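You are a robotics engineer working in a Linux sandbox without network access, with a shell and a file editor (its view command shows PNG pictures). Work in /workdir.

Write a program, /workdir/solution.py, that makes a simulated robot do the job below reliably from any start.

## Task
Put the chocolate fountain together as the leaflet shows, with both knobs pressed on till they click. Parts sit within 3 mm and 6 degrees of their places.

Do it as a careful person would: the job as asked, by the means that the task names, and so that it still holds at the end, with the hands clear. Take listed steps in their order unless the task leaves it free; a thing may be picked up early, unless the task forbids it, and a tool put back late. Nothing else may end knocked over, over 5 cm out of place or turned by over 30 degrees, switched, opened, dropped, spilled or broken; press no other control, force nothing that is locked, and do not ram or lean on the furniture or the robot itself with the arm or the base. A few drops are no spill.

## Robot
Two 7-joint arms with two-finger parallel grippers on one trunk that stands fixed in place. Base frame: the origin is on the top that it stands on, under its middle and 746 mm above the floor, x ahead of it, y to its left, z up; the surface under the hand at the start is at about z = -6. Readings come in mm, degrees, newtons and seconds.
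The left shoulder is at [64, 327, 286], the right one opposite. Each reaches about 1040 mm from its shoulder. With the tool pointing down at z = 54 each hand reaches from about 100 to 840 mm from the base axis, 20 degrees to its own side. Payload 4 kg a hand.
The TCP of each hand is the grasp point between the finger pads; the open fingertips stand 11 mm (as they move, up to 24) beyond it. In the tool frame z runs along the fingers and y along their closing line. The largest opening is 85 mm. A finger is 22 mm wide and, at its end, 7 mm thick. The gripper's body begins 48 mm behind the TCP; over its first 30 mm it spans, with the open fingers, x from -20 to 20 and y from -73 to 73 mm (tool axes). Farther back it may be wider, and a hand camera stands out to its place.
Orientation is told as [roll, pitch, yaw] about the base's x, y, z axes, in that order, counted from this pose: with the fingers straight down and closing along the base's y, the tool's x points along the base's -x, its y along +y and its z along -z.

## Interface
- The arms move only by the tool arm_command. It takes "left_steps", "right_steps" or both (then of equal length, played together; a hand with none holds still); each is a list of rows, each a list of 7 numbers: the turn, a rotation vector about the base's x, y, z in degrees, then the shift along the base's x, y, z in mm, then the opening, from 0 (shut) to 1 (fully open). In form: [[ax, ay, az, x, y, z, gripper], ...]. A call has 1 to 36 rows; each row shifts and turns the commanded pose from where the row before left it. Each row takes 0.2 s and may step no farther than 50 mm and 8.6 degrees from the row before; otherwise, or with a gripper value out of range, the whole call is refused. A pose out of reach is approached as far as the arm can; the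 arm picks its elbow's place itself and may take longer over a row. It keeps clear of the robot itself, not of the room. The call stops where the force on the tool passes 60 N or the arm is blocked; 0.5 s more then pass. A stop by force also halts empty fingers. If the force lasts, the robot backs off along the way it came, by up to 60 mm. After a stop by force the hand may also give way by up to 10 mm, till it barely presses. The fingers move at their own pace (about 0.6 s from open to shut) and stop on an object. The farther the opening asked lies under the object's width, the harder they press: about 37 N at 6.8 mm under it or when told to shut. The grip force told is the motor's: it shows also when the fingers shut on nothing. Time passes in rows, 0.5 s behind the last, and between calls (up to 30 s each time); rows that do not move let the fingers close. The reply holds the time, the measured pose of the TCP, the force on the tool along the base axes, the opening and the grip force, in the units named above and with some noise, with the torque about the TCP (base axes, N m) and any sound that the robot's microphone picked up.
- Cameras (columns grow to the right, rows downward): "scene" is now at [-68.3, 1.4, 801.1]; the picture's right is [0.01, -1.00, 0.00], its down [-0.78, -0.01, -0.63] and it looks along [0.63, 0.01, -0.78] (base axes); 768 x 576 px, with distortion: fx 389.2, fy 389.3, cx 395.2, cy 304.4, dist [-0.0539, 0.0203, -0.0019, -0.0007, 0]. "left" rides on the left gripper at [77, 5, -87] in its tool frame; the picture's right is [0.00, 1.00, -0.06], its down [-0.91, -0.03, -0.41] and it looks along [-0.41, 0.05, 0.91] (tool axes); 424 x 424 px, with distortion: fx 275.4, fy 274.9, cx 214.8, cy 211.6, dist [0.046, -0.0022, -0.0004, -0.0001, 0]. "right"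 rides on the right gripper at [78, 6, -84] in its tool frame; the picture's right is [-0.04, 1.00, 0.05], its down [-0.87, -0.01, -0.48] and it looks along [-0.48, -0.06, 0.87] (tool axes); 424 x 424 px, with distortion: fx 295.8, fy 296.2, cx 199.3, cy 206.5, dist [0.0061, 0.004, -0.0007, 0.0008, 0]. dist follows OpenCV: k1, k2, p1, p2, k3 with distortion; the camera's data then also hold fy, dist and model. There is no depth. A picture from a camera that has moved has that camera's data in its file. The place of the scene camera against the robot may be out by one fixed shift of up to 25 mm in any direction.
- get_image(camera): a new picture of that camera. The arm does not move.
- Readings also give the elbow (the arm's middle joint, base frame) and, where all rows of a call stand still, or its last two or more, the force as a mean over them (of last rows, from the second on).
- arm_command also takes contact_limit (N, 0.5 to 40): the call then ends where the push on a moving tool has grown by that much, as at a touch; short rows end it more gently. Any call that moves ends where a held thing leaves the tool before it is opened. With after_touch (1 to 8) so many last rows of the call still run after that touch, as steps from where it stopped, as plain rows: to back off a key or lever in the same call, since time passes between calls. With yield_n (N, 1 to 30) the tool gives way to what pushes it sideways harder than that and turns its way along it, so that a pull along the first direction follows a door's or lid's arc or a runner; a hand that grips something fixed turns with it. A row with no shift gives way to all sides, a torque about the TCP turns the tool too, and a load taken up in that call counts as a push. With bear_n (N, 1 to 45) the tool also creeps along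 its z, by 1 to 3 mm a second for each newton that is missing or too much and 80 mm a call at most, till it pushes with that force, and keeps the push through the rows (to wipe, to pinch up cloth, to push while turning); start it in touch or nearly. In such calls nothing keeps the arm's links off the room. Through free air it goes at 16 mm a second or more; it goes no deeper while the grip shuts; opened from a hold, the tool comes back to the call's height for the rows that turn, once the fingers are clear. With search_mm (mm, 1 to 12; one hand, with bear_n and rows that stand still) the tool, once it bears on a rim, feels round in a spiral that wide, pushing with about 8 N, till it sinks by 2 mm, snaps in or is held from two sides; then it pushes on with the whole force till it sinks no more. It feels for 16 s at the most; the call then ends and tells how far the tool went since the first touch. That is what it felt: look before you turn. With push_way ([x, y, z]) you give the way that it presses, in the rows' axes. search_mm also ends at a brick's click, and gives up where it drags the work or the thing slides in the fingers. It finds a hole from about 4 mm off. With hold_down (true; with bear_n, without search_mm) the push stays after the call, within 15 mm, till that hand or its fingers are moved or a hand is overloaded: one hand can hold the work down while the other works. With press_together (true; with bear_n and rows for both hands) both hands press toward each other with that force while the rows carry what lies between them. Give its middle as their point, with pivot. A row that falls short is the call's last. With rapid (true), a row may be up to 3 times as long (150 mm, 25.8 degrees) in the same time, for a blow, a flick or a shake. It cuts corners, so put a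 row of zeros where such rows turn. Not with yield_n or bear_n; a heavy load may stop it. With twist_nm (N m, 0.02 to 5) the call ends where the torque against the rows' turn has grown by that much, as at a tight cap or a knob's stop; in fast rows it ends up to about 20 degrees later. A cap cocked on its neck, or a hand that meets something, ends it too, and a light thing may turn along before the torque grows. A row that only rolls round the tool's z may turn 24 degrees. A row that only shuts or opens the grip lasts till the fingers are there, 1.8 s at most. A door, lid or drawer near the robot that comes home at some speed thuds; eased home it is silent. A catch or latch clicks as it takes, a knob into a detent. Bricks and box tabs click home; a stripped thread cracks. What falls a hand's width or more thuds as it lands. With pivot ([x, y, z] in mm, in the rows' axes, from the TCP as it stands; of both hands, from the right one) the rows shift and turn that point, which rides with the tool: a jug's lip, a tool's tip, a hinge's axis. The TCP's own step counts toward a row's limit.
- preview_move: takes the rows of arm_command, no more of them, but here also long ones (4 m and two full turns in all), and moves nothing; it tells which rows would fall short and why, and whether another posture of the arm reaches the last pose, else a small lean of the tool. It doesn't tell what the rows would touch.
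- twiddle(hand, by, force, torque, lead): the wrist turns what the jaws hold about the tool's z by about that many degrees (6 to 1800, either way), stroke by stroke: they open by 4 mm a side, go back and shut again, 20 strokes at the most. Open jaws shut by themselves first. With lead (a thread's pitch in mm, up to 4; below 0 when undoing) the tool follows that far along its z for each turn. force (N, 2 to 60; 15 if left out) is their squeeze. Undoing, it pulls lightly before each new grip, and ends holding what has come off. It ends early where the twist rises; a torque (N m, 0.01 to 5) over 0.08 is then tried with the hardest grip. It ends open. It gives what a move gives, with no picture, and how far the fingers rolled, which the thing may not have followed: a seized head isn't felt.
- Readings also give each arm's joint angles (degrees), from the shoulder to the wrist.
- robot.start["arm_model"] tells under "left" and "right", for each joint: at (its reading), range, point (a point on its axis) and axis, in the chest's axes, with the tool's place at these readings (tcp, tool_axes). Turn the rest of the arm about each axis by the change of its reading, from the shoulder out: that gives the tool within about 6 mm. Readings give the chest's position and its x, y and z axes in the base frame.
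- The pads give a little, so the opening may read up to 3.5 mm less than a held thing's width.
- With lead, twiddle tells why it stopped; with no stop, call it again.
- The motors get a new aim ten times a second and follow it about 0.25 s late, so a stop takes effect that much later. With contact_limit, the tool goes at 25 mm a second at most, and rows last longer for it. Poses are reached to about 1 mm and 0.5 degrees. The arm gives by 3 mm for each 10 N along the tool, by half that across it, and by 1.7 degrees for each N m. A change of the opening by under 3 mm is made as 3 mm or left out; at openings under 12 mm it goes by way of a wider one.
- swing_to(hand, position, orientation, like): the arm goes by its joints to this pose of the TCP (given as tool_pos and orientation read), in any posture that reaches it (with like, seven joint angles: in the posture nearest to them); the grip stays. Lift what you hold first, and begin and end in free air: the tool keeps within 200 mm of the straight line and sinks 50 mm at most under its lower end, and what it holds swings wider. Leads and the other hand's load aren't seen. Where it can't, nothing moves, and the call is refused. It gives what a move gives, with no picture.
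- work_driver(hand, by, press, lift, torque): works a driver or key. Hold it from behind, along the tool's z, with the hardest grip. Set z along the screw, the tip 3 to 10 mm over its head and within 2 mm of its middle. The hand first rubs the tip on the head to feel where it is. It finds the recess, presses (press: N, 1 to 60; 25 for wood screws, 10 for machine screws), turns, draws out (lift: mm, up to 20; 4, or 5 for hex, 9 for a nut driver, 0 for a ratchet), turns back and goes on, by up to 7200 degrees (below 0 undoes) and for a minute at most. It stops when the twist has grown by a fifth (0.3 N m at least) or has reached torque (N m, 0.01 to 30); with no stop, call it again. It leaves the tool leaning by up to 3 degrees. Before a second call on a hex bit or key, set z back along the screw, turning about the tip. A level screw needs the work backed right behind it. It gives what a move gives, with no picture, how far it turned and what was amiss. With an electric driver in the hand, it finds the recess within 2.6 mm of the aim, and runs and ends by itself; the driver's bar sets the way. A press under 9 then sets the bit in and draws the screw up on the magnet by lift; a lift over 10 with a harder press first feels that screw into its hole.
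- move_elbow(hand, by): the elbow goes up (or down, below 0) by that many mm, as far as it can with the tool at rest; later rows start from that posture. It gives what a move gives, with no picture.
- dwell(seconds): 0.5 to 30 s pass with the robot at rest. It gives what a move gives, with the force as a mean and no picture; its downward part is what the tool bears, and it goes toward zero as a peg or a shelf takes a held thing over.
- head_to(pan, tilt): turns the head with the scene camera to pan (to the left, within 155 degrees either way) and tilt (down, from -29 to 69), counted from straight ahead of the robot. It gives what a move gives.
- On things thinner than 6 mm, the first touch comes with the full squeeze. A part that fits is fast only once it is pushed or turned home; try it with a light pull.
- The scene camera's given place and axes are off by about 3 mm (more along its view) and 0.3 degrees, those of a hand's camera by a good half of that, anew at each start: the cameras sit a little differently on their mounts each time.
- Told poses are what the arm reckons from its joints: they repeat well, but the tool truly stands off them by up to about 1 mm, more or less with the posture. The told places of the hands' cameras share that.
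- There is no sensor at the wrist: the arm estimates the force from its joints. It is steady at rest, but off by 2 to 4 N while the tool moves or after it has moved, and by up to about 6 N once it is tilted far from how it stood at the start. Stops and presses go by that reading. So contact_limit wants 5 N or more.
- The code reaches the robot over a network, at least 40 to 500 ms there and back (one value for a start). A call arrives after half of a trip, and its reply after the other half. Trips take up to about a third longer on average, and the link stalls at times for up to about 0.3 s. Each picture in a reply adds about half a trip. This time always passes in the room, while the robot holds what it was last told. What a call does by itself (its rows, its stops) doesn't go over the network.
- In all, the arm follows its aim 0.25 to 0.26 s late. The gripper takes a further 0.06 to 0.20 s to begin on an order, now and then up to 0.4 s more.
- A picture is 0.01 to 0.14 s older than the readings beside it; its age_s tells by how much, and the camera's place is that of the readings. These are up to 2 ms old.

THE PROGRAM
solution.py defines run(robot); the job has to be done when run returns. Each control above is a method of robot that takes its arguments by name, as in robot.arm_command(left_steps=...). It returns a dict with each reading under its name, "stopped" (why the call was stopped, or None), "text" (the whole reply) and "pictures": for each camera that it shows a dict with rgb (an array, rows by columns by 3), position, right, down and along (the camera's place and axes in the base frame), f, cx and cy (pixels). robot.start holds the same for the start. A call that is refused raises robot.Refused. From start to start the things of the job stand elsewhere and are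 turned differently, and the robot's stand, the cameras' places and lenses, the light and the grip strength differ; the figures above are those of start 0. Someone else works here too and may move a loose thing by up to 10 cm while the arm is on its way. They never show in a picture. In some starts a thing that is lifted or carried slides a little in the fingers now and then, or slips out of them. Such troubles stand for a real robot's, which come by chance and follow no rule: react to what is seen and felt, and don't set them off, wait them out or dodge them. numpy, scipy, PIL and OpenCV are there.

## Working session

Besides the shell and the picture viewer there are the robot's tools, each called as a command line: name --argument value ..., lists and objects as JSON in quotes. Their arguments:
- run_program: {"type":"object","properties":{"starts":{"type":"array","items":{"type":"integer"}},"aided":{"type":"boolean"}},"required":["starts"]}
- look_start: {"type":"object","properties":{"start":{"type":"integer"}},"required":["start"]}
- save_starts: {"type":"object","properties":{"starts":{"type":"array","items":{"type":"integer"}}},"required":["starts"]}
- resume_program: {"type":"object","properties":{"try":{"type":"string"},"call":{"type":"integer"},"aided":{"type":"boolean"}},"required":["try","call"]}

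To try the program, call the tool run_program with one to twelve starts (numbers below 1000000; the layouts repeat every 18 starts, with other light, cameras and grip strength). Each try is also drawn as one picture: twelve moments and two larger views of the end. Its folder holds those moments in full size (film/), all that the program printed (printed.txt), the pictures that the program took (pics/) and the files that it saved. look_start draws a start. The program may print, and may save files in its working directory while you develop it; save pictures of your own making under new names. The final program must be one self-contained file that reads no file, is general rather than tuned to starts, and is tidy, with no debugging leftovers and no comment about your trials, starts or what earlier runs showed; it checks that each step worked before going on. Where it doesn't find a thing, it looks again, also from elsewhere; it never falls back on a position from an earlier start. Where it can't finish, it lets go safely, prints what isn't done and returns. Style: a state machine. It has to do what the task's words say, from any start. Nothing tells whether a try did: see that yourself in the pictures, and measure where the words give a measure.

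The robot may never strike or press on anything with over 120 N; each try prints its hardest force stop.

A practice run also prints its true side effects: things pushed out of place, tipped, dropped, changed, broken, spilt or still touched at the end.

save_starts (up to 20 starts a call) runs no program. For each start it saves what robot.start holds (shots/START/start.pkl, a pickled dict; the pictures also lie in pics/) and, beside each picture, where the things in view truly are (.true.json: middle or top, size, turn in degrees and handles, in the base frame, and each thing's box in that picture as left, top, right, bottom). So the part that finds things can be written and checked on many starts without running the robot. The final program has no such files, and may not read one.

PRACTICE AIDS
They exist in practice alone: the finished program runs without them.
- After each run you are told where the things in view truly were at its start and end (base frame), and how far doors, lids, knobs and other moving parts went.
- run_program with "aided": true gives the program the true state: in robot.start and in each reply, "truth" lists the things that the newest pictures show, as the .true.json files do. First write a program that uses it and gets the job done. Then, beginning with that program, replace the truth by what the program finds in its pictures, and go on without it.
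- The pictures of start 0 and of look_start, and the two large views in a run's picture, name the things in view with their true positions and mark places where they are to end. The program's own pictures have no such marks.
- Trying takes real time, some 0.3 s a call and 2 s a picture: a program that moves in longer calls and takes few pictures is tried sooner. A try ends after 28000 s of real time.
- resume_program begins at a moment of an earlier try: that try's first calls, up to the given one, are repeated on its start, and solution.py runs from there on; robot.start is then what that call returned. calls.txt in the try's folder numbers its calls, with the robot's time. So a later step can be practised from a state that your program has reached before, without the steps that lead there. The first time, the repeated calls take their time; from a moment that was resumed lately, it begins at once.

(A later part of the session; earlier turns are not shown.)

View /tmp/s128.png

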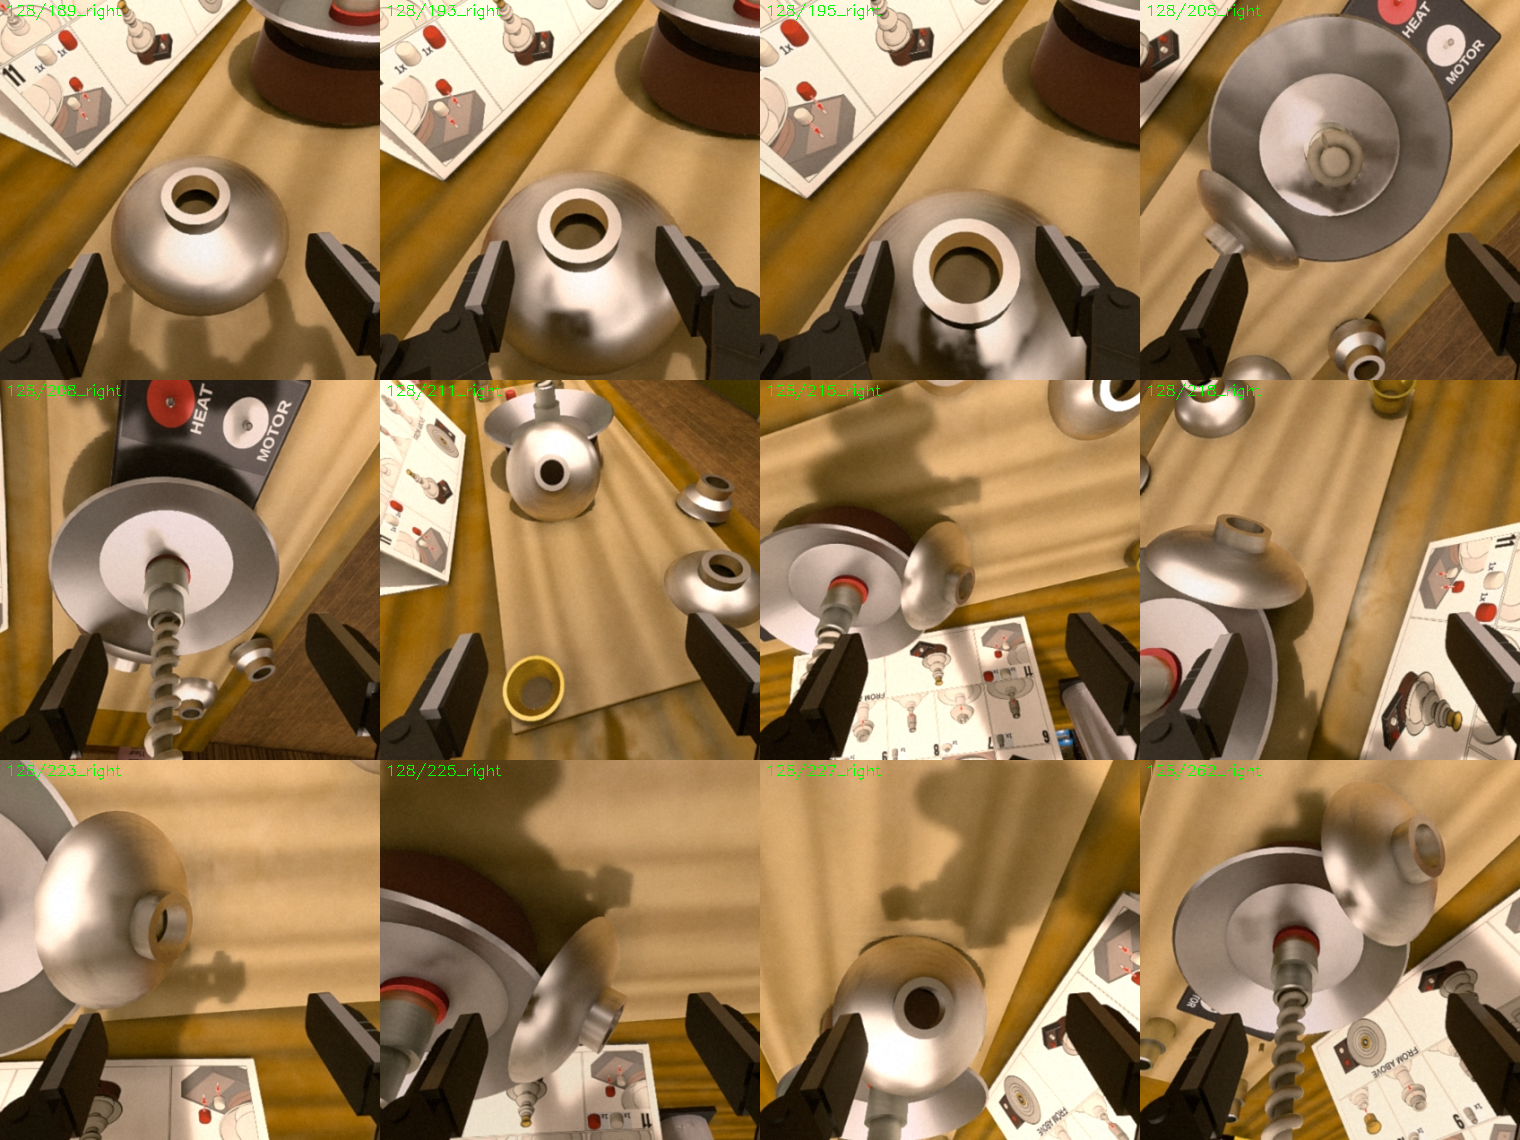

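```bash
cd /workdir && cat src/a_head.py src/c_model.py
```

```text
"""Puts the chocolate fountain together, step by step as its leaflet shows.

The job is a state machine (class Job). After overview and survey, each step of the leaflet runs

    choose -> reach -> grasp -> carry -> watch -> align <-> lower -> release -> verify -> (press) -> advance

A check that fails raises a Setback, which leads by recover back to choose, and to search and inspect for a part that
is lost. Too many setbacks in one step lead to let_go. The job ends with finish and report.

Lengths are in mm, angles in degrees and forces in N, all in the robot's base frame.
"""
import collections
import functools
import itertools
import re

import cv2
import numpy as np
from scipy.spatial import ConvexHull
from scipy.spatial.transform import Rotation

# ------------------------------------------------------------------- shapes
# Shapes at full size; their common scale is measured in the survey. The fountain's frame has its
# origin under the bowl's middle, with y toward the knob panel.

SCALES = (0.9, 0.93, 0.96, 0.99, 1.02)
BOWL = [(0, 0), (83.2, 0), (77.6, 51.8), (68, 52), (68, 56.5), (103.1, 85.5), (99.9, 88.2), (66.1, 59.8),
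        (15.5, 59.8), (15.5, 75), (4, 75), (4, 91), (0, 91)]
PANEL = ((-65, 50, 0), (65, 180, 40))
DISCS = [(-29.7, 140, 40.2), (29.7, 140, 40.2)]
DISC_RADIUS = 17.7
SHAFT = [(0, 0), (2.6, 0), (2.6, 10.3), (0, 10.3)]
BOARD = ((-130, -410, -14), (170, 430, 0))
TABLE = ((-620, -650), (280, 670))


def circle(centre, radius):
    return [np.add(centre, radius * heading(a)) for a in range(0, 361, 10)]


def tier_profile(radius, knee):
    return [(radius - 2, 0), (radius, 0), knee, (23, 23.4), (23, 38), (15.7, 38), (15.7, 20), (21, 20),
            (knee[0] - 2, knee[1] - 2)]


class Auger(Revolved):
    """Its envelope is what may be touched; hub, shaft and coil are what is seen."""

    ENVELOPE = [(0, 0), (10.3, 0), (10.3, 153), (5.2, 153), (5.2, 158), (0, 158)]
    CORE = [(0, 0), (10.3, 0), (10.3, 18.5), (5.1, 18.5), (5.1, 158), (0, 158)]
    COIL_SPAN, COIL_RADIUS, PITCH, WIRE = (25, 153), 7.5, 14.5, 2.9
    SPINS = [turn(UP * spin) for spin in range(0, 360, 90)]

    def __init__(self, scale):
        super().__init__(self.ENVELOPE, scale)
        self.core = Revolved(self.CORE, scale)
        z = np.arange(*self.COIL_SPAN, self.PITCH / 16)
        phi = 2 * np.pi * z / self.PITCH
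        self.coil = np.stack([self.COIL_RADIUS * np.cos(phi), self.COIL_RADIUS * np.sin(phi), z], axis=1) * scale
        self.wire, self.pitch = self.WIRE * scale, self.PITCH * scale

    def outline(self, eye, spacing):
        points, tangents = self.core.outline(eye, spacing)
        stride = max(1, int(round(spacing / 2.5)))
        coil, way = self.coil[::stride], unit(np.gradient(self.coil, axis=0))[::stride]
        side = self.wire * unit(np.cross(way, eye - coil))
        points, tangents = np.concatenate([points, coil + side, coil - side]), np.concatenate([tangents, way, way])
        offset = self.coil - points[:, None]
        ahead = np.einsum("ijk,ik->ij", offset, unit(eye - points))
        behind_coil = (ahead > self.wire) & (np.sum(offset ** 2, axis=2) - ahead ** 2 < 0.9 * self.wire ** 2)
        seen = ~behind_coil.any(axis=1) & ~self.core.hides(points, eye)
        return points[seen], tangents[seen]


class Knob(Revolved):
    """Its two ends look alike but for the dark hole in the lower one."""

    def __init__(self, scale):
        super().__init__([(0, 0), (13.4, 0), (13.4, 16), (13, 17.1), (12.1, 17.8), (0, 17.9)], scale)


def part_shapes(scale):
    profiles = {
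        "large tier": tier_profile(68, (54.9, 13)),
        "medium tier": tier_profile(54, (44.2, 14)),
        "small tier": tier_profile(40, (34.5, 15)),
        "tube": [(17, 0), (20.5, 0), (20.5, 36), (15.2, 36), (15.2, 62), (11.7, 62), (11.7, 11), (17, 11)],
        "crown": [(16.3, 0), (20.2, 0), (20.2, 15), (27, 26.5), (23.7, 26.6), (16.3, 15)],
        "seal ring": [(16, 0), (23, 0), (23, 6.5), (16, 6.5)],
    }
    return {**{kind: Revolved(profile, scale) for kind, profile in profiles.items()},
            "heat knob": Knob(scale), "motor knob": Knob(scale), "auger": Auger(scale)}


# Bounds on a part's colour against the board's: logarithms of red over green, and of green over blue.
TINTS = {"seal ring": ((0.18, -1), (9, 9)), "heat knob": ((0.18, -1), (9, 9)),
         "motor knob": ((-9, -9), (0.02, -0.04)), "crown": ((-9, 0.15), (0.4, 9))}
STEEL_TINT = ((-9, -9), (0.18, 0.4))


def least_mark(kind, expected=False):
    """How well the pictures must bear a part out; less is asked where it is expected."""
    if expected:
        return 0.22 if kind == "auger" else 0.27
    return {"auger": 0.27, "seal ring": 0.3, "heat knob": 0.38, "tube": 0.38, "large tier": 0.48,
            "medium tier": 0.44}.get(kind, 0.42)


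# The leaflet's stand, from the middle of its foot plate, with x the way it faces.
LEAFLET_EDGES = [[(-58.5, -217, 273), (-58.5, 217, 273)],
                 [(30, -218, 2), (-100, -218, 2), (-100, 218, 2), (30, 218, 2)]]


def leaflet_bodies(pose, scale):
    sheet = pose @ Pose(np.array([99, 0, 0]) * scale, turn([0, -30, 0]))
    return [Body(Block((-4, -222, 0), (3, 222, 319), scale), sheet),
            Body(Block((-110, -150, 0), (0, 150, 270), scale), sheet),
            Body(Block((-100, -218, 0), (99, 218, 3), scale), pose)]


def tip_reach(width):
    """How far the fingertips stand beyond the TCP at an opening."""
    return np.sqrt(57.5 ** 2 - (width / 2 - 5.5) ** 2) - 33


def finger_blocks(width, grow=0.0):
    """Pads, finger backs and knuckles in the tool frame."""
    y, z = width / 2, tip_reach(width)
    spans = [((-11, y, z - 38), (11, y + 7, z)), ((-11, y + 5, z - 44), (11, y + 14, z - 6)),
             ((-19, y + 3, z - 60), (19, y + 33, z - 38))]
    return [Block((np.array(low) - grow) * [1, side, 1], (np.array(high) + grow) * [1, side, 1])
            for low, high in spans for side in (1, -1)]


def fill_with_balls(block, radius):
    """Rows of x, y, z and radius for balls that fill a block."""
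    radius = min(radius, (block.high - block.low).min() / 2)
    spans = [np.linspace(low, high, int(np.ceil((high - low) / (1.6 * radius) - 1e-6)) + 1)
             for low, high in zip(block.low + radius, block.high - radius)]
    return [(*centre, radius) for centre in itertools.product(*spans)]


@functools.lru_cache(maxsize=None)
def hand_balls(width):
    """The gripper with its cameras and the wrist as balls in the tool frame."""
    fixed = [Block((-20, -35, -95), (20, 35, -48)), Block((-19, -72, -92), (19, 72, -52)),
             Block((-56, -20, -122), (-30, 20, -75)), Block((62, -22, -120), (104, 22, -76)),
             Block((36, -14, -128), (70, 14, -100)), Block((34, -47, -163), (90, 47, -135))]
    balls = [ball for block in finger_blocks(width) + fixed for ball in fill_with_balls(block, 13)]
    balls += [(0, 0, z, 42) for z in (-120, -150)] + [(0, 0, z, 47) for z in range(-190, -320, -40)]
    return np.array(balls)


def tool_axes(azimuth, tilt):
    """The tool leaning from straight down toward an azimuth, with its camera on the upper side."""
    return turn(UP * azimuth) @ turn([0, -tilt, 0]) @ np.diag([1.0, -1.0, -1.0])
```

```bash
cd /workdir && cat src/d_view.py src/g_plan.py
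```

```text
# -------------------------------------------------------------------- seeing

def camera_pose(picture):
    axes = np.array([picture["right"], picture["down"], picture["along"]], float).T
    return Pose(picture["position"], Rotation.from_matrix(axes).as_matrix())


class View:
    """One picture, undistorted, with its camera's pose and its edges."""

    BINS = 12

    def __init__(self, picture, name, mounts, blockers=()):
        self.name, self.mounts, self.blockers = name, mounts, list(blockers)
        self.told, self.shift = camera_pose(picture), np.zeros(3)
        self.f = np.array([picture["f"], picture.get("fy", picture["f"])], float)
        self.c = np.array([picture["cx"], picture["cy"]], float)
        lens = np.array([[self.f[0], 0, self.c[0]], [0, self.f[1], self.c[1]], [0, 0, 1]])
        rgb = np.asarray(picture["rgb"], np.float32)
        self.size = np.array(rgb.shape[1::-1])
        maps = cv2.initUndistortRectifyMap(lens, np.array(picture.get("dist", np.zeros(5)), float), None, lens,
                                           rgb.shape[1::-1], cv2.CV_32FC1)
        self.valid = (maps[0] > 2) & (maps[0] < self.size[0] - 3) & (maps[1] > 2) & (maps[1] < self.size[1] - 3)
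        self.valid[[0, -1]] = self.valid[:, [0, -1]] = False
        straight = cv2.remap(rgb, *maps, cv2.INTER_CUBIC, borderMode=cv2.BORDER_REPLICATE)
        self.rgb = cv2.GaussianBlur(straight, (0, 0), 0.8)
        tone = np.sqrt(np.maximum(self.rgb, 0) + 25)
        grey = tone.mean(axis=2, keepdims=True)
        tone = grey + 1.8 * (tone - grey)
        gx, gy = (cv2.Scharr(tone, -1, *order, scale=1 / 32) for order in ((1, 0), (0, 1)))
        self.tensor = np.stack([np.sum(a * b, axis=2) for a, b in ((gx, gx), (gx, gy), (gy, gy))], axis=2)
        self.faint = max(7 * float(np.median(self.tensor[..., 0] + self.tensor[..., 2])), 0.012)
        self.spread = {}

    @property
    def camera(self):
        return (self.told @ self.mounts[self.name]).moved(self.shift)

    def pixels(self, points, camera=None):
        local = (camera or self.camera).local(points)
        return local[..., :2] / np.maximum(local[..., 2:], 1.0) * self.f + self.c

    def cells(self, pixels):
        at = np.clip(np.rint(pixels), 0, self.size - 1).astype(int)
        return at[..., 1], at[..., 0]

    def shows(self, points, others=()):
        seen = self.valid[self.cells(self.pixels(points))]
        eye = self.camera.p
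        for body in itertools.chain(self.blockers, others):
            seen &= ~body.hides(points, eye)
        return seen

    def tints(self, points, others):
        """For the points in sight, the logarithms of red over green and of green over blue."""
        colours = self.rgb[self.cells(self.pixels(points[self.shows(points, others)]))]
        return -np.diff(np.log(np.maximum(colours, 0) + 6), axis=1)

    def brightness(self, points):
        return np.log(np.maximum(self.rgb[self.cells(self.pixels(points))], 0) + 10).mean(axis=-1)

    def striking(self):
        """Where the picture differs from its wider surroundings."""
        small = cv2.resize(np.uint8(self.rgb.clip(0, 255)), None, fx=0.25, fy=0.25, interpolation=cv2.INTER_AREA)
        surroundings = cv2.resize(cv2.medianBlur(small, 25), tuple(self.size))
        difference = norm(np.log((np.maximum(self.rgb, 0) + 20) / (surroundings + 20.0)))
        return cv2.dilate(np.uint8(difference > 0.25), np.ones((13, 13))) > 0

    def trace(self, body, others=(), step=2.5):
        """The body's visible outline: its points in the body's frame, their pixels and normals, the share in sight."""
        camera = self.camera
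        spacing = step * norm(body.middle - camera.p) / self.f[0]
        local, tangents = body.shape.outline(body.pose.local(camera.p), spacing)
        seen = self.shows(body.pose(local), others)
        local, tangents = local[seen], tangents[seen]
        pixels = self.pixels(body.pose(local), camera)
        way = unit(self.pixels(body.pose(local + 0.1 * tangents), camera) - pixels)
        return local, pixels, way[:, ::-1] * [1, -1], float(seen.mean()) if len(seen) else 0.0

    def across(self, pixels, normals, offsets):
        """Squared contrast across and along the outline, at offsets from it."""
        at = (pixels[:, None] + offsets[:, None] * normals[:, None]).astype(np.float32)
        xx, xy, yy = np.moveaxis(cv2.remap(self.tensor, at, None, cv2.INTER_CUBIC), 2, 0)
        nx, ny = normals[:, :1], normals[:, 1:]
        square = np.maximum(xx * nx * nx + 2 * xy * nx * ny + yy * ny * ny, 1e-9)
        return square, np.maximum(xx + yy - square, 0)

    def edges_near(self, pixels, normals, reach):
        """For each outline point the offset of the likeliest edge along its normal, and that edge's quality."""
        offsets = np.arange(-reach - 0.75, reach + 1, 0.75)
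        square, stray = self.across(pixels, normals, offsets)
        quality = (square / (square + 8 * stray + self.faint))[:, 1:-1]
        level = np.log(square)
        left, mid, right = level[:, :-2], level[:, 1:-1], level[:, 2:]
        quality = quality * ((mid >= left) & (mid > right))
        where = offsets[1:-1] + 0.375 * (right - left) / np.maximum(2 * mid - left - right, 1e-6) * (quality > 0)
        best = np.argmax(quality * square[:, 1:-1] ** 0.15 * np.exp(-(where / reach) ** 2), axis=1)
        rows = np.arange(len(best))
        return where[rows, best], quality[rows, best]

    def response(self, slack):
        """Edge quality for each direction, spread over some pixels."""
        if slack not in self.spread:
            xx, xy, yy = np.moveaxis(self.tensor, 2, 0)
            total = xx + yy
            crest = total >= 0.9 * cv2.GaussianBlur(total, (0, 0), 1.3)
            kernel = cv2.getStructuringElement(cv2.MORPH_ELLIPSE, (2 * slack + 1,) * 2)
            layers = []
            for nx, ny, _ in map(heading, np.arange(self.BINS) * 180 / self.BINS):
                square = xx * nx * nx + 2 * xy * nx * ny + yy * ny * ny
                quality = crest * square / (square + 8 * (total - square) + self.faint)
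                layers.append(cv2.blur(cv2.dilate(np.uint8(255 * np.clip(quality, 0, 1)), kernel), (3, 3)))
            self.spread[slack] = np.array(layers) * self.valid
        return self.spread[slack]


def support(views, body, others=()):
    """How much of the body's visible outline lies on edges, and how many whole outlines' worth is in sight."""
    total, sight = 0.0, 1e-9
    for view in views:
        _, pixels, normals, share = view.trace(body, others)
        if len(pixels) >= 8:
            where, quality = view.edges_near(pixels, normals, 2.25)
            total += share * np.mean(quality * np.exp(-(where / 1.7) ** 2))
            sight += share
    return total / sight, sight


def gleam(kind, tube, views, others):
    """The share of a lying tube's length along which it shows the bright streak of polished steel."""
    if kind != "tube" or abs(tube.pose.axis[2]) > 0.6:
        return 0.0
    along = np.linspace(0.06, 0.94, 9)
    centres = tube.pose(along[:, None] * tube.shape.height * UP)
    radii = tube.shape.radius * np.where(along < 0.58, 1, 0.74)
    found = [[False]]
    for view in views:
        side = unit(np.cross(tube.pose.axis, view.camera.p - tube.middle))
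        light = view.brightness(centres + np.linspace(-0.9, 0.9, 9)[:, None, None] * radii[:, None] * side)
        found.append((light.max(axis=0) > light[[0, -1]].max(axis=0) + 0.25)[view.shows(centres, others)])
    return np.concatenate(found).mean()


def fit(views, bodies_at, spread, others=(), reaches=(4.5, 3, 3, 1.5, 1.5), camera_at=None, start=None):
    """The parameters, each expected within its spread of zero, whose bodies lie best on the pictures' edges."""
    spread = np.asarray(spread, float)
    x = np.zeros(len(spread)) if start is None else np.array(start, float)
    camera_at = camera_at or (lambda view, _: view.camera)
    nudges = np.diag(spread * 1e-3)
    for reach in reaches:
        bodies = bodies_at(x)
        nudged = [bodies_at(x + nudge) for nudge in nudges]
        lhs, rhs = np.eye(len(x)), -x / spread
        for view in views:
            camera = camera_at(view, x)
            cameras = [camera_at(view, x + nudge) for nudge in nudges]
            for i, body in enumerate(bodies):
                rest = [b for b in bodies if b is not body and not isinstance(b.shape, Wire)]
                local, _, normals, _ = view.trace(body, [*others, *rest])
                if len(local) < 5:
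                    continue
                pixels = view.pixels(body.pose(local), camera)
                where, quality = view.edges_near(pixels, normals, reach)
                moved = [view.pixels(b[i].pose(local * b[i].shape.reach / body.shape.reach), c)
                         for b, c in zip(nudged, cameras)]
                slopes = 1e3 * np.sum((np.array(moved) - pixels) * normals, axis=2).T
                weight = quality ** 2 / (1 + (2.5 * where / reach) ** 2) / max(1.0, reach / 1.5) ** 2
                lhs += slopes.T @ (slopes * weight[:, None])
                rhs += slopes.T @ (weight * where)
        x = x + np.linalg.solve(lhs, rhs) * spread
    return x


# ------------------------------------------------------------------ planning

# seat: where the part's foot ends, in the fountain's frame; rims: the heights of its foot at which it
# starts to slide over something; top: the highest point under it.
Step = collections.namedtuple("Step", "kind seat rims top")
STEPS = [
    Step("seal ring", (0, 0, 60), (76,), 92),
    Step("auger", (0, 0, 76), (92,), 92),
    Step("tube", (0, 0, 67), (223, 84), 234),
    Step("large tier", (0, 0, 83), (109,), 234),
    Step("tube", (0, 0, 121), (223, 129), 234),
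    Step("medium tier", (0, 0, 137), (163,), 234),
    Step("tube", (0, 0, 175), (223, 183), 234),
    Step("small tier", (0, 0, 191), (217,), 237),
    Step("crown", (0, 0, 229), (237,), 237),
    Step("heat knob", (-29.7, 140, 41), (51,), 51),
    Step("motor knob", (29.7, 140, 41), (51,), 51),
]


def own_frame(_):
    return [Pose()]


def if_inverted(part):
    """The frames in which an overturned part is gripped: upside down, and for a tier on the wall of its rim."""
    if part.pose.axis[2] > -0.2:
        return []
    if "tier" not in part.kind:
        return [Pose(UP * part.shape.height, turn([0, 180, 0]))]
    rim, knee = (np.r_[0, part.shape.a[corners].mean(axis=0)] for corners in ([0, 1], [2, -1]))
    return [Pose(knee, turn_onto(UP, rim - knee) @ turn(UP * side)) for side in (0, 180)]


def if_lying(part):
    return [Pose()] if abs(part.pose.axis[2]) < 0.5 else []


def by_the_ends(part):
    """The frames in which a lying part is gripped from end to end."""
    return [Pose(part.shape.middle, turn([side, 0, 0])) for side in (90, -90) for _ in if_lying(part)]


# low: how far down the part the pads come; width: the part's width there; tilts: of the tool against its axis;
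# makeshifts: other tilts for cramped or far places, each with how far the pads' ends lie beyond the axis;
# frames: gives the frames on the part in which all this counts.
Grip = collections.namedtuple("Grip", "low width tilts makeshifts frames", defaults=[(), own_frame])
STEEP = ((20, -6.5), (10, -6.5), (0, -6.5), (0, 6.5), (-6, 6.5), (-14, 6.5), (-24, 2), (-35, -6))
ACROSS = [(side * tilt, side * 4.5) for tilt in (90, 74, 106, 58, 122) for side in (1, -1)]
ENDWISE = [(0, 0)]
KNOB_GRIPS = [Grip(7, 26.8, (0, 10, 20, 30, 45)), Grip(4, 26.8, (52, 60, 70), STEEP),
              Grip(3, 26.8, (0, 25, 50, 56), STEEP, if_inverted), Grip(-5, 26.8, (), ACROSS, if_lying),
              Grip(-5, 17.9, (), ENDWISE, by_the_ends)]
RIM_GRIP = Grip(3, 4, (0, 25, 40, 52, 62, 68), (), if_inverted)
GRIPS = {
    "seal ring": [Grip(1.2, 46, (0, 10, 20, 30),
                       ((50, 10.5), (40, 9.5), (0, -5), (0, 5), (-10, -5), (-20, -7), (-30, -8.5)))],
    "auger": [Grip(122, 20.6, (0, 15, 30, 45, 60, 75, 90)),
              *(Grip(low, 20.6, (60, 75, 90, 100)) for low in (100, 80, 60)),
              *(Grip(low, 20.6, (), ACROSS[:6], if_lying) for low in (100, 65, 35))],
    "tube": [Grip(38.5, 30.4, (15, 30, 45, 52, 60, 70, 80, 90, 98, 106, 114), STEEP),
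             Grip(35, 41, (15, 45, 55), STEEP, if_inverted), Grip(9, 41, (), ACROSS, if_lying),
             Grip(-7, 62, (), ENDWISE, by_the_ends)],
    "large tier": [Grip(25, 46, (30, 45, 52, 60, 70, 80), STEEP), RIM_GRIP],
    "medium tier": [Grip(25, 46, (15, 30, 45, 52, 60, 70, 80), STEEP), RIM_GRIP],
    "small tier": [Grip(25, 46, (0, 15, 30, 45, 60), STEEP), RIM_GRIP],
    "crown": [Grip(14, 54, (0, 15, 30, 45, 60, 75), STEEP), Grip(13, 40.4, (0, 25, 50, 56), STEEP, if_inverted),
              Grip(11, 54, (), ACROSS, if_lying), Grip(-7, 26.6, (), ENDWISE, by_the_ends)],
    "heat knob": KNOB_GRIPS,
    "motor knob": KNOB_GRIPS,
}
MAKESHIFT_COST = 10.0
STANDOFF = 70.0
HOVER = 14.0
SLACK = 18.0
LIFT = 45.0
SQUEEZE = 10.0
RING_SQUEEZE = 9.0
CARRY_COSTS = 1 / np.array([300, 300, 200, 300, 60, 100, 150])
MAST = Body(Block((-160, -70, 0), (40, 70, 880)), Pose())

# Where a part is to be set down from a rise above it, past rims at some heights over that pose.
Target = collections.namedtuple("Target", "pose rise rims")
Plan = collections.namedtuple("Plan", "cost arm part grip pick")


def grip_poses(part, scale):
    """The tool's poses in a part's frame when it holds the part, each with the part's width there and a cost."""
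    for low, width, tilts, makeshifts, frames in GRIPS[part.kind]:
        options = [(tilt, None, 0) for tilt in tilts] + [(*makeshift, MAKESHIFT_COST) for makeshift in makeshifts]
        for frame, (tilt, beyond, cost) in itertools.product(frames(part), options):
            axes = tool_axes(0, tilt)
            sine, rise = abs(axes[0, 2]), axes[2, 2]
            if beyond is None:
                beyond = min(12 * np.sqrt(sine), part.shape.radius - 1.5 - 11 * abs(rise) if tilt > 48 else np.inf)
            tips = np.array([beyond, 0, low * scale + 11 * sine + 26 * max(0.0, rise)])
            yield frame @ Pose(tips - tip_reach(width * scale) * axes[:, 2], axes), width * scale, cost + abs(tilt) / 30


def crowding(balls, loose, fixed):
    """A cost for how near the hand's balls come to things; only the fingers may come close to what is fixed."""
    fingers, body = balls[balls[:, 3] < 12], balls[balls[:, 3] >= 12]
    finger_room, body_room = gaps(fingers, loose), gaps(body, loose + fixed)
    if finger_room < 2.5 or body_room < 9 or gaps(fingers, fixed) < 0:
        return np.inf
    return 4 * max(0.0, 1 - finger_room / 16) ** 2 + 4 * max(0.0, 1 - body_room / 28) ** 2


def backward(tool):
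    return -STANDOFF * tool.axis


def upward(rise):
    return lambda _: rise * UP


class Passage:
    """A way for the tool to come straight to a part's pose and to leave it again."""

    def __init__(self, arm, pose, path, postures, awkwardness, width, scene):
        self.arm, self.pose, self.path, self.postures = arm, pose, path, postures
        self.awkwardness, self.width, self.scene = awkwardness, width, scene

    def cost(self):
        width, (loose, fixed) = self.width, self.scene
        if gaps(self.arm.link_balls(self.postures), loose + fixed).min() < 12:
            return np.inf
        first, _, tool, last = self.path
        stations = [(hand_balls(round(width + SLACK)), tool.moved((end.p - tool.p) * share))
                    for end in (first, last) for share in (0, 0.15, 0.35, 0.6, 1)]
        stations.append((hand_balls(round(width)), tool))
        balls = [np.c_[pose(local[:, :3]), local[:, 3]] for local, pose in stations]
        return self.awkwardness + crowding(np.concatenate(balls), loose, fixed)


def passages(arm, pose, grip, before, after, width, scene):
    """The passages within the arm's reach, all round the part's axis."""
    found = []
    for azimuth in range(0, 360, 10):
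        turned = pose @ Pose(R=turn(UP * azimuth))
        tool = turned @ grip
        path = [tool.moved(shift) for shift in (before(tool), before(tool) / 2, 0, after(tool))]
        joints, costs = map(np.array, zip(*map(arm.postures, path)))
        costs = costs.max(axis=0) + np.abs(np.diff(joints, axis=0)).max(axis=(0, 2)) / 40 + 3 * tool.R[2, 1] ** 2
        for rows in np.split(np.arange(len(costs)), 2):
            row = rows[costs[rows].argmin()]
            if costs[row] < 7:
                found.append(Passage(arm, turned, path, joints[:, row], costs[row], width, scene))
    return found


def nearest_passage(arm, options):
    """The best of the passages from the arm's present posture; None if none is clear."""
    best, least = None, np.inf
    for passage in sorted(options, key=lambda option: option.awkwardness):
        effort = np.abs(passage.postures[0] - arm.joints) @ CARRY_COSTS
        if effort + passage.awkwardness < least and effort + passage.cost < least:
            best, least = passage, effort + passage.cost
    return best


class Hold:
    """One grip of one arm on a part."""

    def __init__(self, arm, part, lift, scene, grip, width, cost):
        self.arm, self.part, self.lift, self.scene, self.grip, self.width = arm, part, lift, scene, grip, width
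        self.cost = cost + max(0.0, -arm.side * part.middle[1]) / 300

    def picks(self):
        """The passages for taking the part, unless none of them is clear."""
        found = passages(self.arm, self.part.pose, self.grip, backward, upward(self.lift), self.width, self.scene)
        return found if any(passage.cost < np.inf for passage in found) else []

    def places(self, target):
        return passages(self.arm, target.pose, self.grip, upward(target.rise), backward, self.width, self.scene)


def plan_move(holds, target):
    """The best way to take a part by one of the holds and to set it down on the target; None if there is none."""
    best = Plan(np.inf, *[None] * 4)
    for hold in sorted(holds, key=lambda option: option.cost):
        places = hold.cost < best.cost and hold.picks and hold.places(target)
        if not places:
            continue
        arm, picks = hold.arm, hold.picks
        lifted, hovering = np.array([p.postures[-1] for p in picks]), np.array([p.postures[0] for p in places])
        effort = np.abs(lifted[:, None] - hovering) @ CARRY_COSTS + np.abs(lifted - arm.rest)[:, 4:5] / 200 + hold.cost
        bounds = effort + np.add.outer([p.awkwardness for p in picks], [p.awkwardness for p in places])
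        for i, j in zip(*np.unravel_index(np.argsort(bounds, axis=None), bounds.shape)):
            if bounds[i, j] >= best.cost:
                break
            if picks[i].cost < np.inf and effort[i, j] + picks[i].cost + places[j].cost < best.cost:
                best = Plan(effort[i, j] + picks[i].cost + places[j].cost, arm, hold.part, hold.grip, picks[i])
    return best if best.arm else None


def vantages(arm, points, earlier, distances, tilts, hiders, rng):
    """Postures from which the arm's camera shows the points, best first.

    Earlier tells for each former view which points it showed, and from which way.
    """
    need = 0.4 ** sum((seen for seen, _ in earlier), np.zeros(len(points)))
    options = []
    for target in rng.choice(points, 500, p=need / need.sum()):
        axes = tool_axes(bearing(target - arm.shoulder) + rng.uniform(-110, 110), rng.uniform(*tilts))
        tool = Pose(target - axes @ (arm.camera.p + rng.uniform(*distances) * arm.camera.axis), axes)
        joints, costs = arm.postures(tool)
        if costs.min() < 2.5:
            camera = tool @ arm.camera
            x, y, z = camera.local(points).T
            seen = (np.abs(x) < 0.6 * z) & (y > -0.6 * z) & (y < np.where(np.abs(x) < 0.25 * z, 0.5, 0.1) * z)
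            for body in hiders:
                seen[seen] = ~body.hides(points[seen], camera.p)
            worth = need * seen * np.minimum(distances[0] / z, z / distances[0])
            for before, way in earlier:
                worth = worth * np.where(before, 0.15 + 0.85 * norm(np.cross(way, unit(camera.p - points))), 1)
            posture = joints[costs.argmin()]
            options.append((worth.sum() / (1 + np.abs(posture - arm.joints).max() / 600), posture))
    return [posture for worth, posture in sorted(options, key=lambda option: -option[0]) if worth > 0]
```

```bash
cd /workdir && cat dev/offl.py; cat dev/mkresume2.py; cat dev/debug.py; ls dev; cat src/b_geom.py
```

```text
exec(open('/workdir/dev/lib.py').read())
VERB=[False]
def log(*a,quiet=False):
    if VERB[0]: print('   ',*[round(x,2) if isinstance(x,float) else x for x in a])
class Off:
    def __init__(s,run):
        n=run.split('start')[1]; s.start=pickle.load(open(f'/workdir/shots/{n}/start.pkl','rb'))
        s.job=j=Job(type('R',(),{'start':s.start})); s.files=sorted(glob.glob(f'/workdir/runs/{run}/pics/*.png'))[3:]
    def view(s,f):
        j=s.job; name=f[:-4].split('_')[-1]; p=json.load(open(f[:-3]+'json')); p['rgb']=cv2.imread(f)[:,:,::-1]
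        bl=[]
        for a in j.arms:
            bl+=a.hand_bodies(camera_pose(p)@a.camera.inverse()) if a.name==name else a.bodies(a.rest)
        return View(p,name,j.bench.mounts,bl)
    def span(s,a,b): return [s.view(f) for f in s.files if a<=int(os.path.basename(f)[:3])<=b]
    def survey(s,stock=True):
        j=s.job; bench=j.bench; V=[s.view(f) for f in s.files[:15]]; scene=V[0]; close=V[1:4]+V[8:11]; wide=V[4:8]+V[11:15]
        found=find_fountain([scene], grid((300, 850), (-350, 350), 5, 8), range(-90, 90, 3))
        bench.fountain, bench.board, bench.scale = found[0], *found
        rough, yaw = bench.fountain, round(bearing(bench.fountain.R[:, 0]))
        bench.leaflet=find_leaflet(scene, found[0], found[0].p[2] - 14)
        places = np.concatenate([grid((-40, 40), (-40, 40), 3, z) + rough.p * [1, 1, 0] for z in (-8, 0, 8, 16, 24)])
        found = find_fountain(close[::2], places, range(yaw - 8, yaw + 9))
        bench.fountain, bench.board, bench.scale = found[0], *found
        bench.mounts["scene"] = Pose((bench.fountain.p - rough.p) @ scene.told.R)
        views = [scene, *close, *wide]
        bench.calibrate(views, (9, 6, 4.5, 3, 2.25, 1.5))
        bench.leaflet = find_leaflet(scene, bench.fountain, bench.at(BOARD[0])[2]) or bench.leaflet
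        bench.learn_tints(views)
        bench.parts = [Part(kind, shape) for kind, shape in part_shapes(bench.scale).items() for step in STEPS if step.kind == kind]
        s.places=bench.at(grid((-240, 280), (-500, 520), 3.5))
        if stock: bench.take_stock(views, s.places)
        return views
# resume from a run without debug data: RUN STEPS_DONE ARM [extra.py]
exec(open('/workdir/dev/offl.py').read())
run,done,arm=sys.argv[1],int(sys.argv[2]),sys.argv[3]
o=Off(run); o.survey(True); b=o.job.bench
for st in STEPS[:done]:
    p=[p for p in b.parts if p.kind==st.kind and not p.seated][0]; p.seated=True; p.pose=Pose(b.at(st.seat))
pp=lambda p:None if p is None else (p.p.tolist(),p.R.tolist())
S=dict(fountain=pp(b.fountain),scale=float(b.scale),mounts={k:pp(v) for k,v in b.mounts.items()},tints={k:v.tolist() for k,v in b.board_tints.items()},
  leaflet=[(x.shape.low.tolist(),x.shape.high.tolist(),pp(x.pose)) for x in b.leaflet],parts=[(p.kind,pp(p.pose),p.seated) for p in b.parts],arm=arm,
  part=[i for i,p in enumerate(b.parts) if p.kind==STEPS[done].kind and not p.seated][0],todo=11-done)
t=open('/workdir/dev/mkresume.py').read(); start=o.start; S={0:S}; k=0
exec(t[t.index('import numpy'):t.index("open('/workdir/solution.py'")])
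open('/workdir/solution.py','w').write(src+''.join(open(f).read() for f in sys.argv[4:]))


import pickle,traceback,time
np.set_printoptions(precision=2,suppress=True,linewidth=170,legacy='1.25')
_L=[]; _REC=[]; _SNAP={}; _J=[]; _TR={}
def log(*a,quiet=False):
    _L.append(('q' if quiet else '')+'[%d] '%len(_REC)+' '.join('%.2f'%x if isinstance(x,float) else str(np.round(x,2)) if isinstance(x,tuple) else str(x) for x in a))
def _pp(p): return None if p is None else (p.p.copy(),p.R.copy())
def _snap():
    if not _J or not _J[0].bench.fountain: return
    j=_J[0]; b=j.bench
    _SNAP[len(_REC)]=dict(fountain=_pp(b.fountain),scale=b.scale,mounts={k:_pp(v) for k,v in b.mounts.items()},tints=dict(b.board_tints),
        leaflet=[(x.shape.low,x.shape.high,_pp(x.pose)) for x in b.leaflet],parts=[(p.kind,_pp(p.pose),p.seated) for p in b.parts],
        load=j.arm.load and _pp(j.arm.load.pose),arm=j.arm.name,part=j.part and b.parts.index(j.part),todo=len(j.todo),state=_J[1],shift=j.shift.copy())
class _Rec:
    def __init__(s,r): s.r=r; s.Refused=r.Refused; s.start=r.start
    def __getattr__(s,k):
        def f(**a):
            try: rep=getattr(s.r,k)(**a)
            except s.Refused as e: _REC.append((k,a,str(e))); log('REFUSED',k,str(e)); raise
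            _REC.append((k,a,rep))
            if k=='get_image': _snap()
            if rep.get('heard'): log('   HEARD',rep['heard'])
            if rep.get('stopped') and 'as much as was asked' not in rep['stopped']: log('   STOP',k,rep.get('stopped'))
            return rep
        return f
def _wrap(name):
    f=getattr(Job,name)
    def g(self):
        t=time.process_time(); _J[:]=[self,name]
        if self.link.readings['clock']>3200 or t>2400: raise RuntimeError('debug guard')
        try: r=f(self)
        except Setback as e: log('SETBACK in',name,str(e)); raise
        if name=='choose' and r==self.reach:
            p=self.plan; log('== plan',p.part.kind,p.arm.name,p.part.middle.round(),'tilt',round(angle_between(p.grip.axis,-UP)),'az',round(bearing((p.pick.pose@p.grip).R[:,1]))+90,'cost',float(p.pick.cost),float(p.cost),'cpu',time.process_time()-t,'clock',self.link.readings['clock'])
        if name in('survey','search'): log(name.upper(),self.bench.fountain.p,float(self.bench.scale*100),'cpu',time.process_time()-t,'lost',[p.kind for p in self.bench.lost()])
        if name=='report': log('REPORT',[s.kind for s in self.todo],self.link.readings['clock'])
        return r
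    g.__name__=name
    setattr(Job,name,g)
_seen=False
for _n in list(vars(Job)):
    _seen|=_n=='overview'
    if _seen and callable(vars(Job)[_n]) and vars(Job)[_n].__code__.co_argcount==1: _wrap(_n)
def run(robot):
    try: Job(_Rec(robot)).run()
    except Exception: log(traceback.format_exc()); print(_L[-1][-400:])
    open('log.txt','w').write('\n'.join(_L)+'\n')
    for k,a,r in _REC:
        for p in (r.get('pictures') or {}).values() if isinstance(r,dict) else (): p['rgb']=cv2.imencode('.png',np.asarray(p['rgb']))[1]
    pickle.dump((robot.start,_REC),open('rec.pkl','wb')); pickle.dump(_SNAP,open('snap.pkl','wb'))
basecheck.py
basemoves.py
clean.sh
collect.py
cramp.py
debug.py
drop.py
ed.py
events.py
exp.py
fallen.py
final.py
gripmap.py
hard.py
kin0.py
knobs.py
lib.py
margins.py
marks.py
mini.py
mkresume.py
mkresume2.py
moved.py
nogrip.py
offl.py
offline.py
phases.py
pp.py
ppm.py
prof.py
rec.py
rect.py
replay.py
ring.py
ring2.py
ringonly.py
searches.py
sheet.py
strict.py
sum.sh
table.py
touches.py
truejob.py
# ------------------------------------------------------------------ geometry

UP = np.array([0.0, 0.0, 1.0])


def unit(v):
    v = np.asarray(v, float)
    return v / np.maximum(norm(v), 1e-12)[..., None]


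def norm(v):
    return np.sqrt(np.einsum("...i,...i", v, v))


def turn(rotvec):
    """Rotation matrix of a rotation vector in degrees."""
    return Rotation.from_rotvec(np.array(rotvec, float), degrees=True).as_matrix()


def rotvec_of(matrix):
    return Rotation.from_matrix(matrix).as_rotvec(degrees=True)


def angle_between(a, b):
    return np.degrees(np.arccos(np.clip(np.sum(unit(a) * unit(b), axis=-1), -1, 1)))


def turn_onto(a, b):
    """The smallest rotation that takes direction a to direction b."""
    axis = np.cross(a, b)
    if norm(axis) < 1e-9:
        axis = np.cross(a, [0.6, 0.8, 0.0])
    return turn(unit(axis) * angle_between(a, b))


def heading(degrees):
    return np.array([np.cos(np.radians(degrees)), np.sin(np.radians(degrees)), 0.0])


def bearing(v):
    return float(np.degrees(np.arctan2(v[1], v[0])))


class Pose:
    """A rigid placement: rotation R, then shift p."""

    def __init__(self, p=(0, 0, 0), R=None):
        self.p = np.array(p, float)
        self.R = np.eye(3) if R is None else R

    def __matmul__(self, other):
        return Pose(self.R @ other.p + self.p, self.R @ other.R)

    def __call__(self, points):
        return np.asarray(points, float) @ self.R.T + self.p

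    def local(self, points):
        return (np.asarray(points, float) - self.p) @ self.R

    def inverse(self):
        return Pose(-self.p @ self.R, self.R.T)

    def moved(self, shift):
        return Pose(self.p + shift, self.R)

    def turned(self, R, about):
        return Pose(R @ (self.p - about) + about, R @ self.R)

    @property
    def axis(self):
        return self.R[:, 2]


class Revolved:
    """A solid of revolution about z, from its counter-clockwise (radius, height) profile."""

    SPINS = [np.eye(3)]

    def __init__(self, profile, scale=1.0):
        self.a = np.array(profile, float) * scale
        self.along = np.roll(self.a, -1, axis=0) - self.a
        self.length = norm(self.along)
        self.normal = self.along[:, ::-1] * [1, -1] / self.length[:, None]
        self.real = self.a[:, 0] + self.along[:, 0] / 2 > 0
        self.sharp = np.sum(self.normal * np.roll(self.normal, 1, axis=0), axis=1) < 0.88
        self.radius, self.height = self.a.max(axis=0)
        self.middle = UP * (self.height + self.a[:, 1].min()) / 2
        self.reach = norm(self.a - [0, self.middle[2]]).max()
        self.can_lie = self.height > 0.96 * self.radius
        self.reversible = np.allclose(self.a[::-1], self.a * [1, -1] + [0, self.height])

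    def filled(self):
        """The solid with its hollows filled."""
        corners = np.concatenate([self.a, [(0, self.a[:, 1].min()), (0, self.height)]])
        return Revolved(corners[ConvexHull(corners).vertices])

    def slim(self):
        """The solid made so much thinner that it lies inside its own outline."""
        return Revolved(self.a * [0.95, 1])

    def distance(self, points):
        """Signed distance of the points from the solid."""
        q = np.stack([norm(points[:, :2]), points[:, 2]], axis=1)[:, None] - self.a[self.real]
        along = self.along[self.real]
        t = np.clip(np.sum(q * along, axis=2) / self.length[self.real] ** 2, 0, 1)
        nearest = norm(q - t[..., None] * along).min(axis=1)
        spans = (q[..., 1] >= 0) != (q[..., 1] >= along[:, 1])
        outward = (q[..., 1] * along[:, 0] - q[..., 0] * along[:, 1]) * along[:, 1] > 0
        return np.where(np.sum(spans & outward, axis=1) % 2, -nearest, nearest)

    def hides(self, points, eye):
        """Which of the points the solid hides from the eye."""
        ray = unit(eye - points)
        a, along, (nr, nz) = self.a[self.real], self.along[self.real], self.normal[self.real].T
        k = nr * a[:, 0] + nz * (a[:, 1] - points[:, 2:])
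        m = nz * ray[:, 2:]
        qa = nr ** 2 * np.sum(ray[:, :2] ** 2, axis=1)[:, None] - m ** 2
        qb = nr ** 2 * np.sum(ray[:, :2] * points[:, :2], axis=1)[:, None] + k * m
        qc = nr ** 2 * np.sum(points[:, :2] ** 2, axis=1)[:, None] - k ** 2
        disc = qb ** 2 - qa * qc
        hidden = np.zeros(len(points), bool)
        for root in (np.sqrt(np.abs(disc)), -np.sqrt(np.abs(disc))):
            t = (root - qb) / np.where(np.abs(qa) < 1e-9, 1e-9, qa)
            hit = points[:, None] + t[..., None] * ray[:, None]
            r, z = norm(hit[..., :2]) - a[:, 0], hit[..., 2] - a[:, 1]
            share = (r * along[:, 0] + z * along[:, 1]) / self.length[self.real] ** 2
            on_face = (np.abs(r * nr + z * nz) < 1e-2) & (share > 0) & (share < 1)
            hidden |= np.any((disc > -1e-6) & (t > 0.3) & (t < norm(eye - points)[:, None]) & on_face, axis=1)
        return hidden

    def outline(self, eye, spacing):
        """Points and tangents of the rims and silhouettes that show from the eye."""
        rims = np.flatnonzero(self.a[:, 0] > 0)
        counts = np.maximum(10, 2 * np.pi * self.a[rims, 0] / spacing).astype(int)
        index = np.repeat(rims, counts)
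        phi = np.concatenate([np.arange(n) * 2 * np.pi / n for n in counts])
        c, s, (r, z) = np.cos(phi), np.sin(phi), self.a[index].T
        sight = np.stack([eye[0] * c + eye[1] * s - r, eye[2] - z], axis=1)
        faces = [np.sum(sight * self.normal[i], axis=1) > 0 for i in (index, index - 1)]
        keep = (faces[0] != faces[1]) | (self.sharp[index] & faces[0])
        points = [np.stack([r * c, r * s, z], axis=1)[keep]]
        tangents = [np.stack([-s, c, 0 * c], axis=1)[keep]]

        walls = np.flatnonzero(self.real & (self.normal[:, 0] > 0.05) & (self.length > spacing))
        if len(walls):
            counts = (self.length[walls] / spacing).astype(int)
            index = np.repeat(walls, counts)
            share = np.concatenate([(np.arange(n) + 0.5) / n for n in counts])
            r, z = (self.a[index] + share[:, None] * self.along[index]).T
            nr, nz = self.normal[index].T
            cosine = (nr * r + nz * (z - eye[2])) / (nr * max(norm(eye[:2]), 1e-6))
            keep = np.abs(cosine) < 1
            for side in (1, -1):
                phi = np.arctan2(eye[1], eye[0]) + side * np.arccos(np.clip(cosine, -1, 1))
                c, s = np.cos(phi), np.sin(phi)
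                points.append(np.stack([r * c, r * s, z], axis=1)[keep])
                tangents.append(np.stack([-nz * c, -nz * s, nr], axis=1)[keep])
        points, tangents = np.concatenate(points), np.concatenate(tangents)
        seen = ~self.hides(points, eye)
        return points[seen], tangents[seen]

    @functools.lru_cache(maxsize=None)
    def skin(self, spacing):
        """Points spread over the outward faces."""
        rings = [self.a[i] + self.along[i] * t
                 for i in np.flatnonzero(self.real & (self.normal[:, 0] > -0.05))
                 for t in np.arange(0, 1, min(1.0, spacing / self.length[i]))]
        return np.array([[r * np.cos(phi), r * np.sin(phi), z] for r, z in rings
                         for phi in np.linspace(0, 2 * np.pi, int(2 * np.pi * r / spacing) + 1, endpoint=False)])


class Block:
    """A box between two corners."""

    def __init__(self, low, high, scale=1.0):
        self.low, self.high = np.minimum(low, high) * scale, np.maximum(low, high) * scale
        self.middle = (self.low + self.high) / 2
        self.reach = norm(self.high - self.middle)

    def distance(self, points):
        beyond = np.abs(points - self.middle) - (self.high - self.middle)
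        return norm(np.maximum(beyond, 0)) + np.minimum(beyond.max(axis=-1), 0)

    def hides(self, points, eye):
        ray = eye - points + 1e-9
        first, second = (self.low - points) / ray, (self.high - points) / ray
        enter, leave = np.minimum(first, second).max(axis=1), np.maximum(first, second).min(axis=1)
        return (enter < leave) & (leave > 0.004) & (enter < 1)

    def outline(self, eye, spacing):
        corners = np.array(list(itertools.product(*zip(self.low, self.high))))
        edges = [pair for pair in itertools.combinations(corners, 2) if np.sum(pair[0] != pair[1]) == 1]
        points, tangents = Wire(edges).outline(eye, spacing)
        seen = ~self.hides(points, eye)
        return points[seen], tangents[seen]


class Wire:
    """Edges given as polylines."""

    def __init__(self, lines, scale=1.0):
        lines = [np.array(line, float) * scale for line in lines]
        self.start = np.concatenate([line[:-1] for line in lines])
        self.step = np.concatenate([np.diff(line, axis=0) for line in lines])
        self.middle = self.start.mean(axis=0)
        self.reach = norm(self.start - self.middle).max()

    def outline(self, eye, spacing):
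        ends = np.cumsum(norm(self.step))
        at = np.arange(spacing / 2, ends[-1], spacing)
        i = np.searchsorted(ends, at)
        tangents = unit(self.step[i])
        return self.start[i] + self.step[i] - tangents * (ends[i] - at)[:, None], tangents


class Body:
    """A shape at a pose."""

    def __init__(self, shape, pose):
        self.shape, self.pose = shape, pose

    @property
    def middle(self):
        return self.pose(self.shape.middle)

    def reversed(self):
        return Body(self.shape, self.pose.turned(turn(180 * self.pose.R[:, 0]), self.middle))

    def distance(self, points, cap=40.0):
        """Signed distances of the points, exact below the cap."""
        result = np.maximum(norm(points - self.middle) - self.shape.reach, cap)
        near = result <= cap
        if near.any():
            result[near] = self.shape.distance(self.pose.local(points[near]))
        return result

    def hides(self, points, eye):
        ray, offset = unit(points - eye), self.middle - eye
        hidden = offset @ offset - (ray @ offset) ** 2 < self.shape.reach ** 2
        if hidden.any():
            hidden[hidden] = self.shape.hides(self.pose.local(points[hidden]), self.pose.local(eye))
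        return hidden


def as_balls(points, radius=0.0):
    return np.concatenate([points, np.full(points.shape[:-1] + (1,), radius)], axis=-1)


def gaps(balls, bodies):
    """For each set of balls, its least distance from the bodies."""
    flat = balls.reshape(-1, 4)
    least = np.full(len(flat), 60.0)
    for body in bodies:
        least = np.minimum(least, body.distance(flat[:, :3], flat[:, 3] + 40) - flat[:, 3])
    return least.reshape(balls.shape[:-1]).min(axis=-1)
```

save_starts --starts '[124,125,126,127,128,129,130,131,132,133]'

```text
shots/124: start.pkl, pics/000_scene.true.json, pics/000_right.true.json, pics/000_left.true.json
shots/125: start.pkl, pics/000_scene.true.json, pics/000_right.true.json, pics/000_left.true.json
shots/126: start.pkl, pics/000_scene.true.json, pics/000_right.true.json, pics/000_left.true.json
shots/127: start.pkl, pics/000_scene.true.json, pics/000_right.true.json, pics/000_left.true.json
shots/128: start.pkl, pics/000_scene.true.json, pics/000_right.true.json, pics/000_left.true.json
shots/129: start.pkl, pics/000_scene.true.json, pics/000_right.true.json, pics/000_left.true.json
shots/130: start.pkl, pics/000_scene.true.json, pics/000_right.true.json, pics/000_left.true.json
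shots/131: start.pkl, pics/000_scene.true.json, pics/000_right.true.json, pics/000_left.true.json
shots/132: start.pkl, pics/000_scene.true.json, pics/000_right.true.json, pics/000_left.true.json
shots/133: start.pkl, pics/000_scene.true.json, pics/000_right.true.json, pics/000_left.true.json
```

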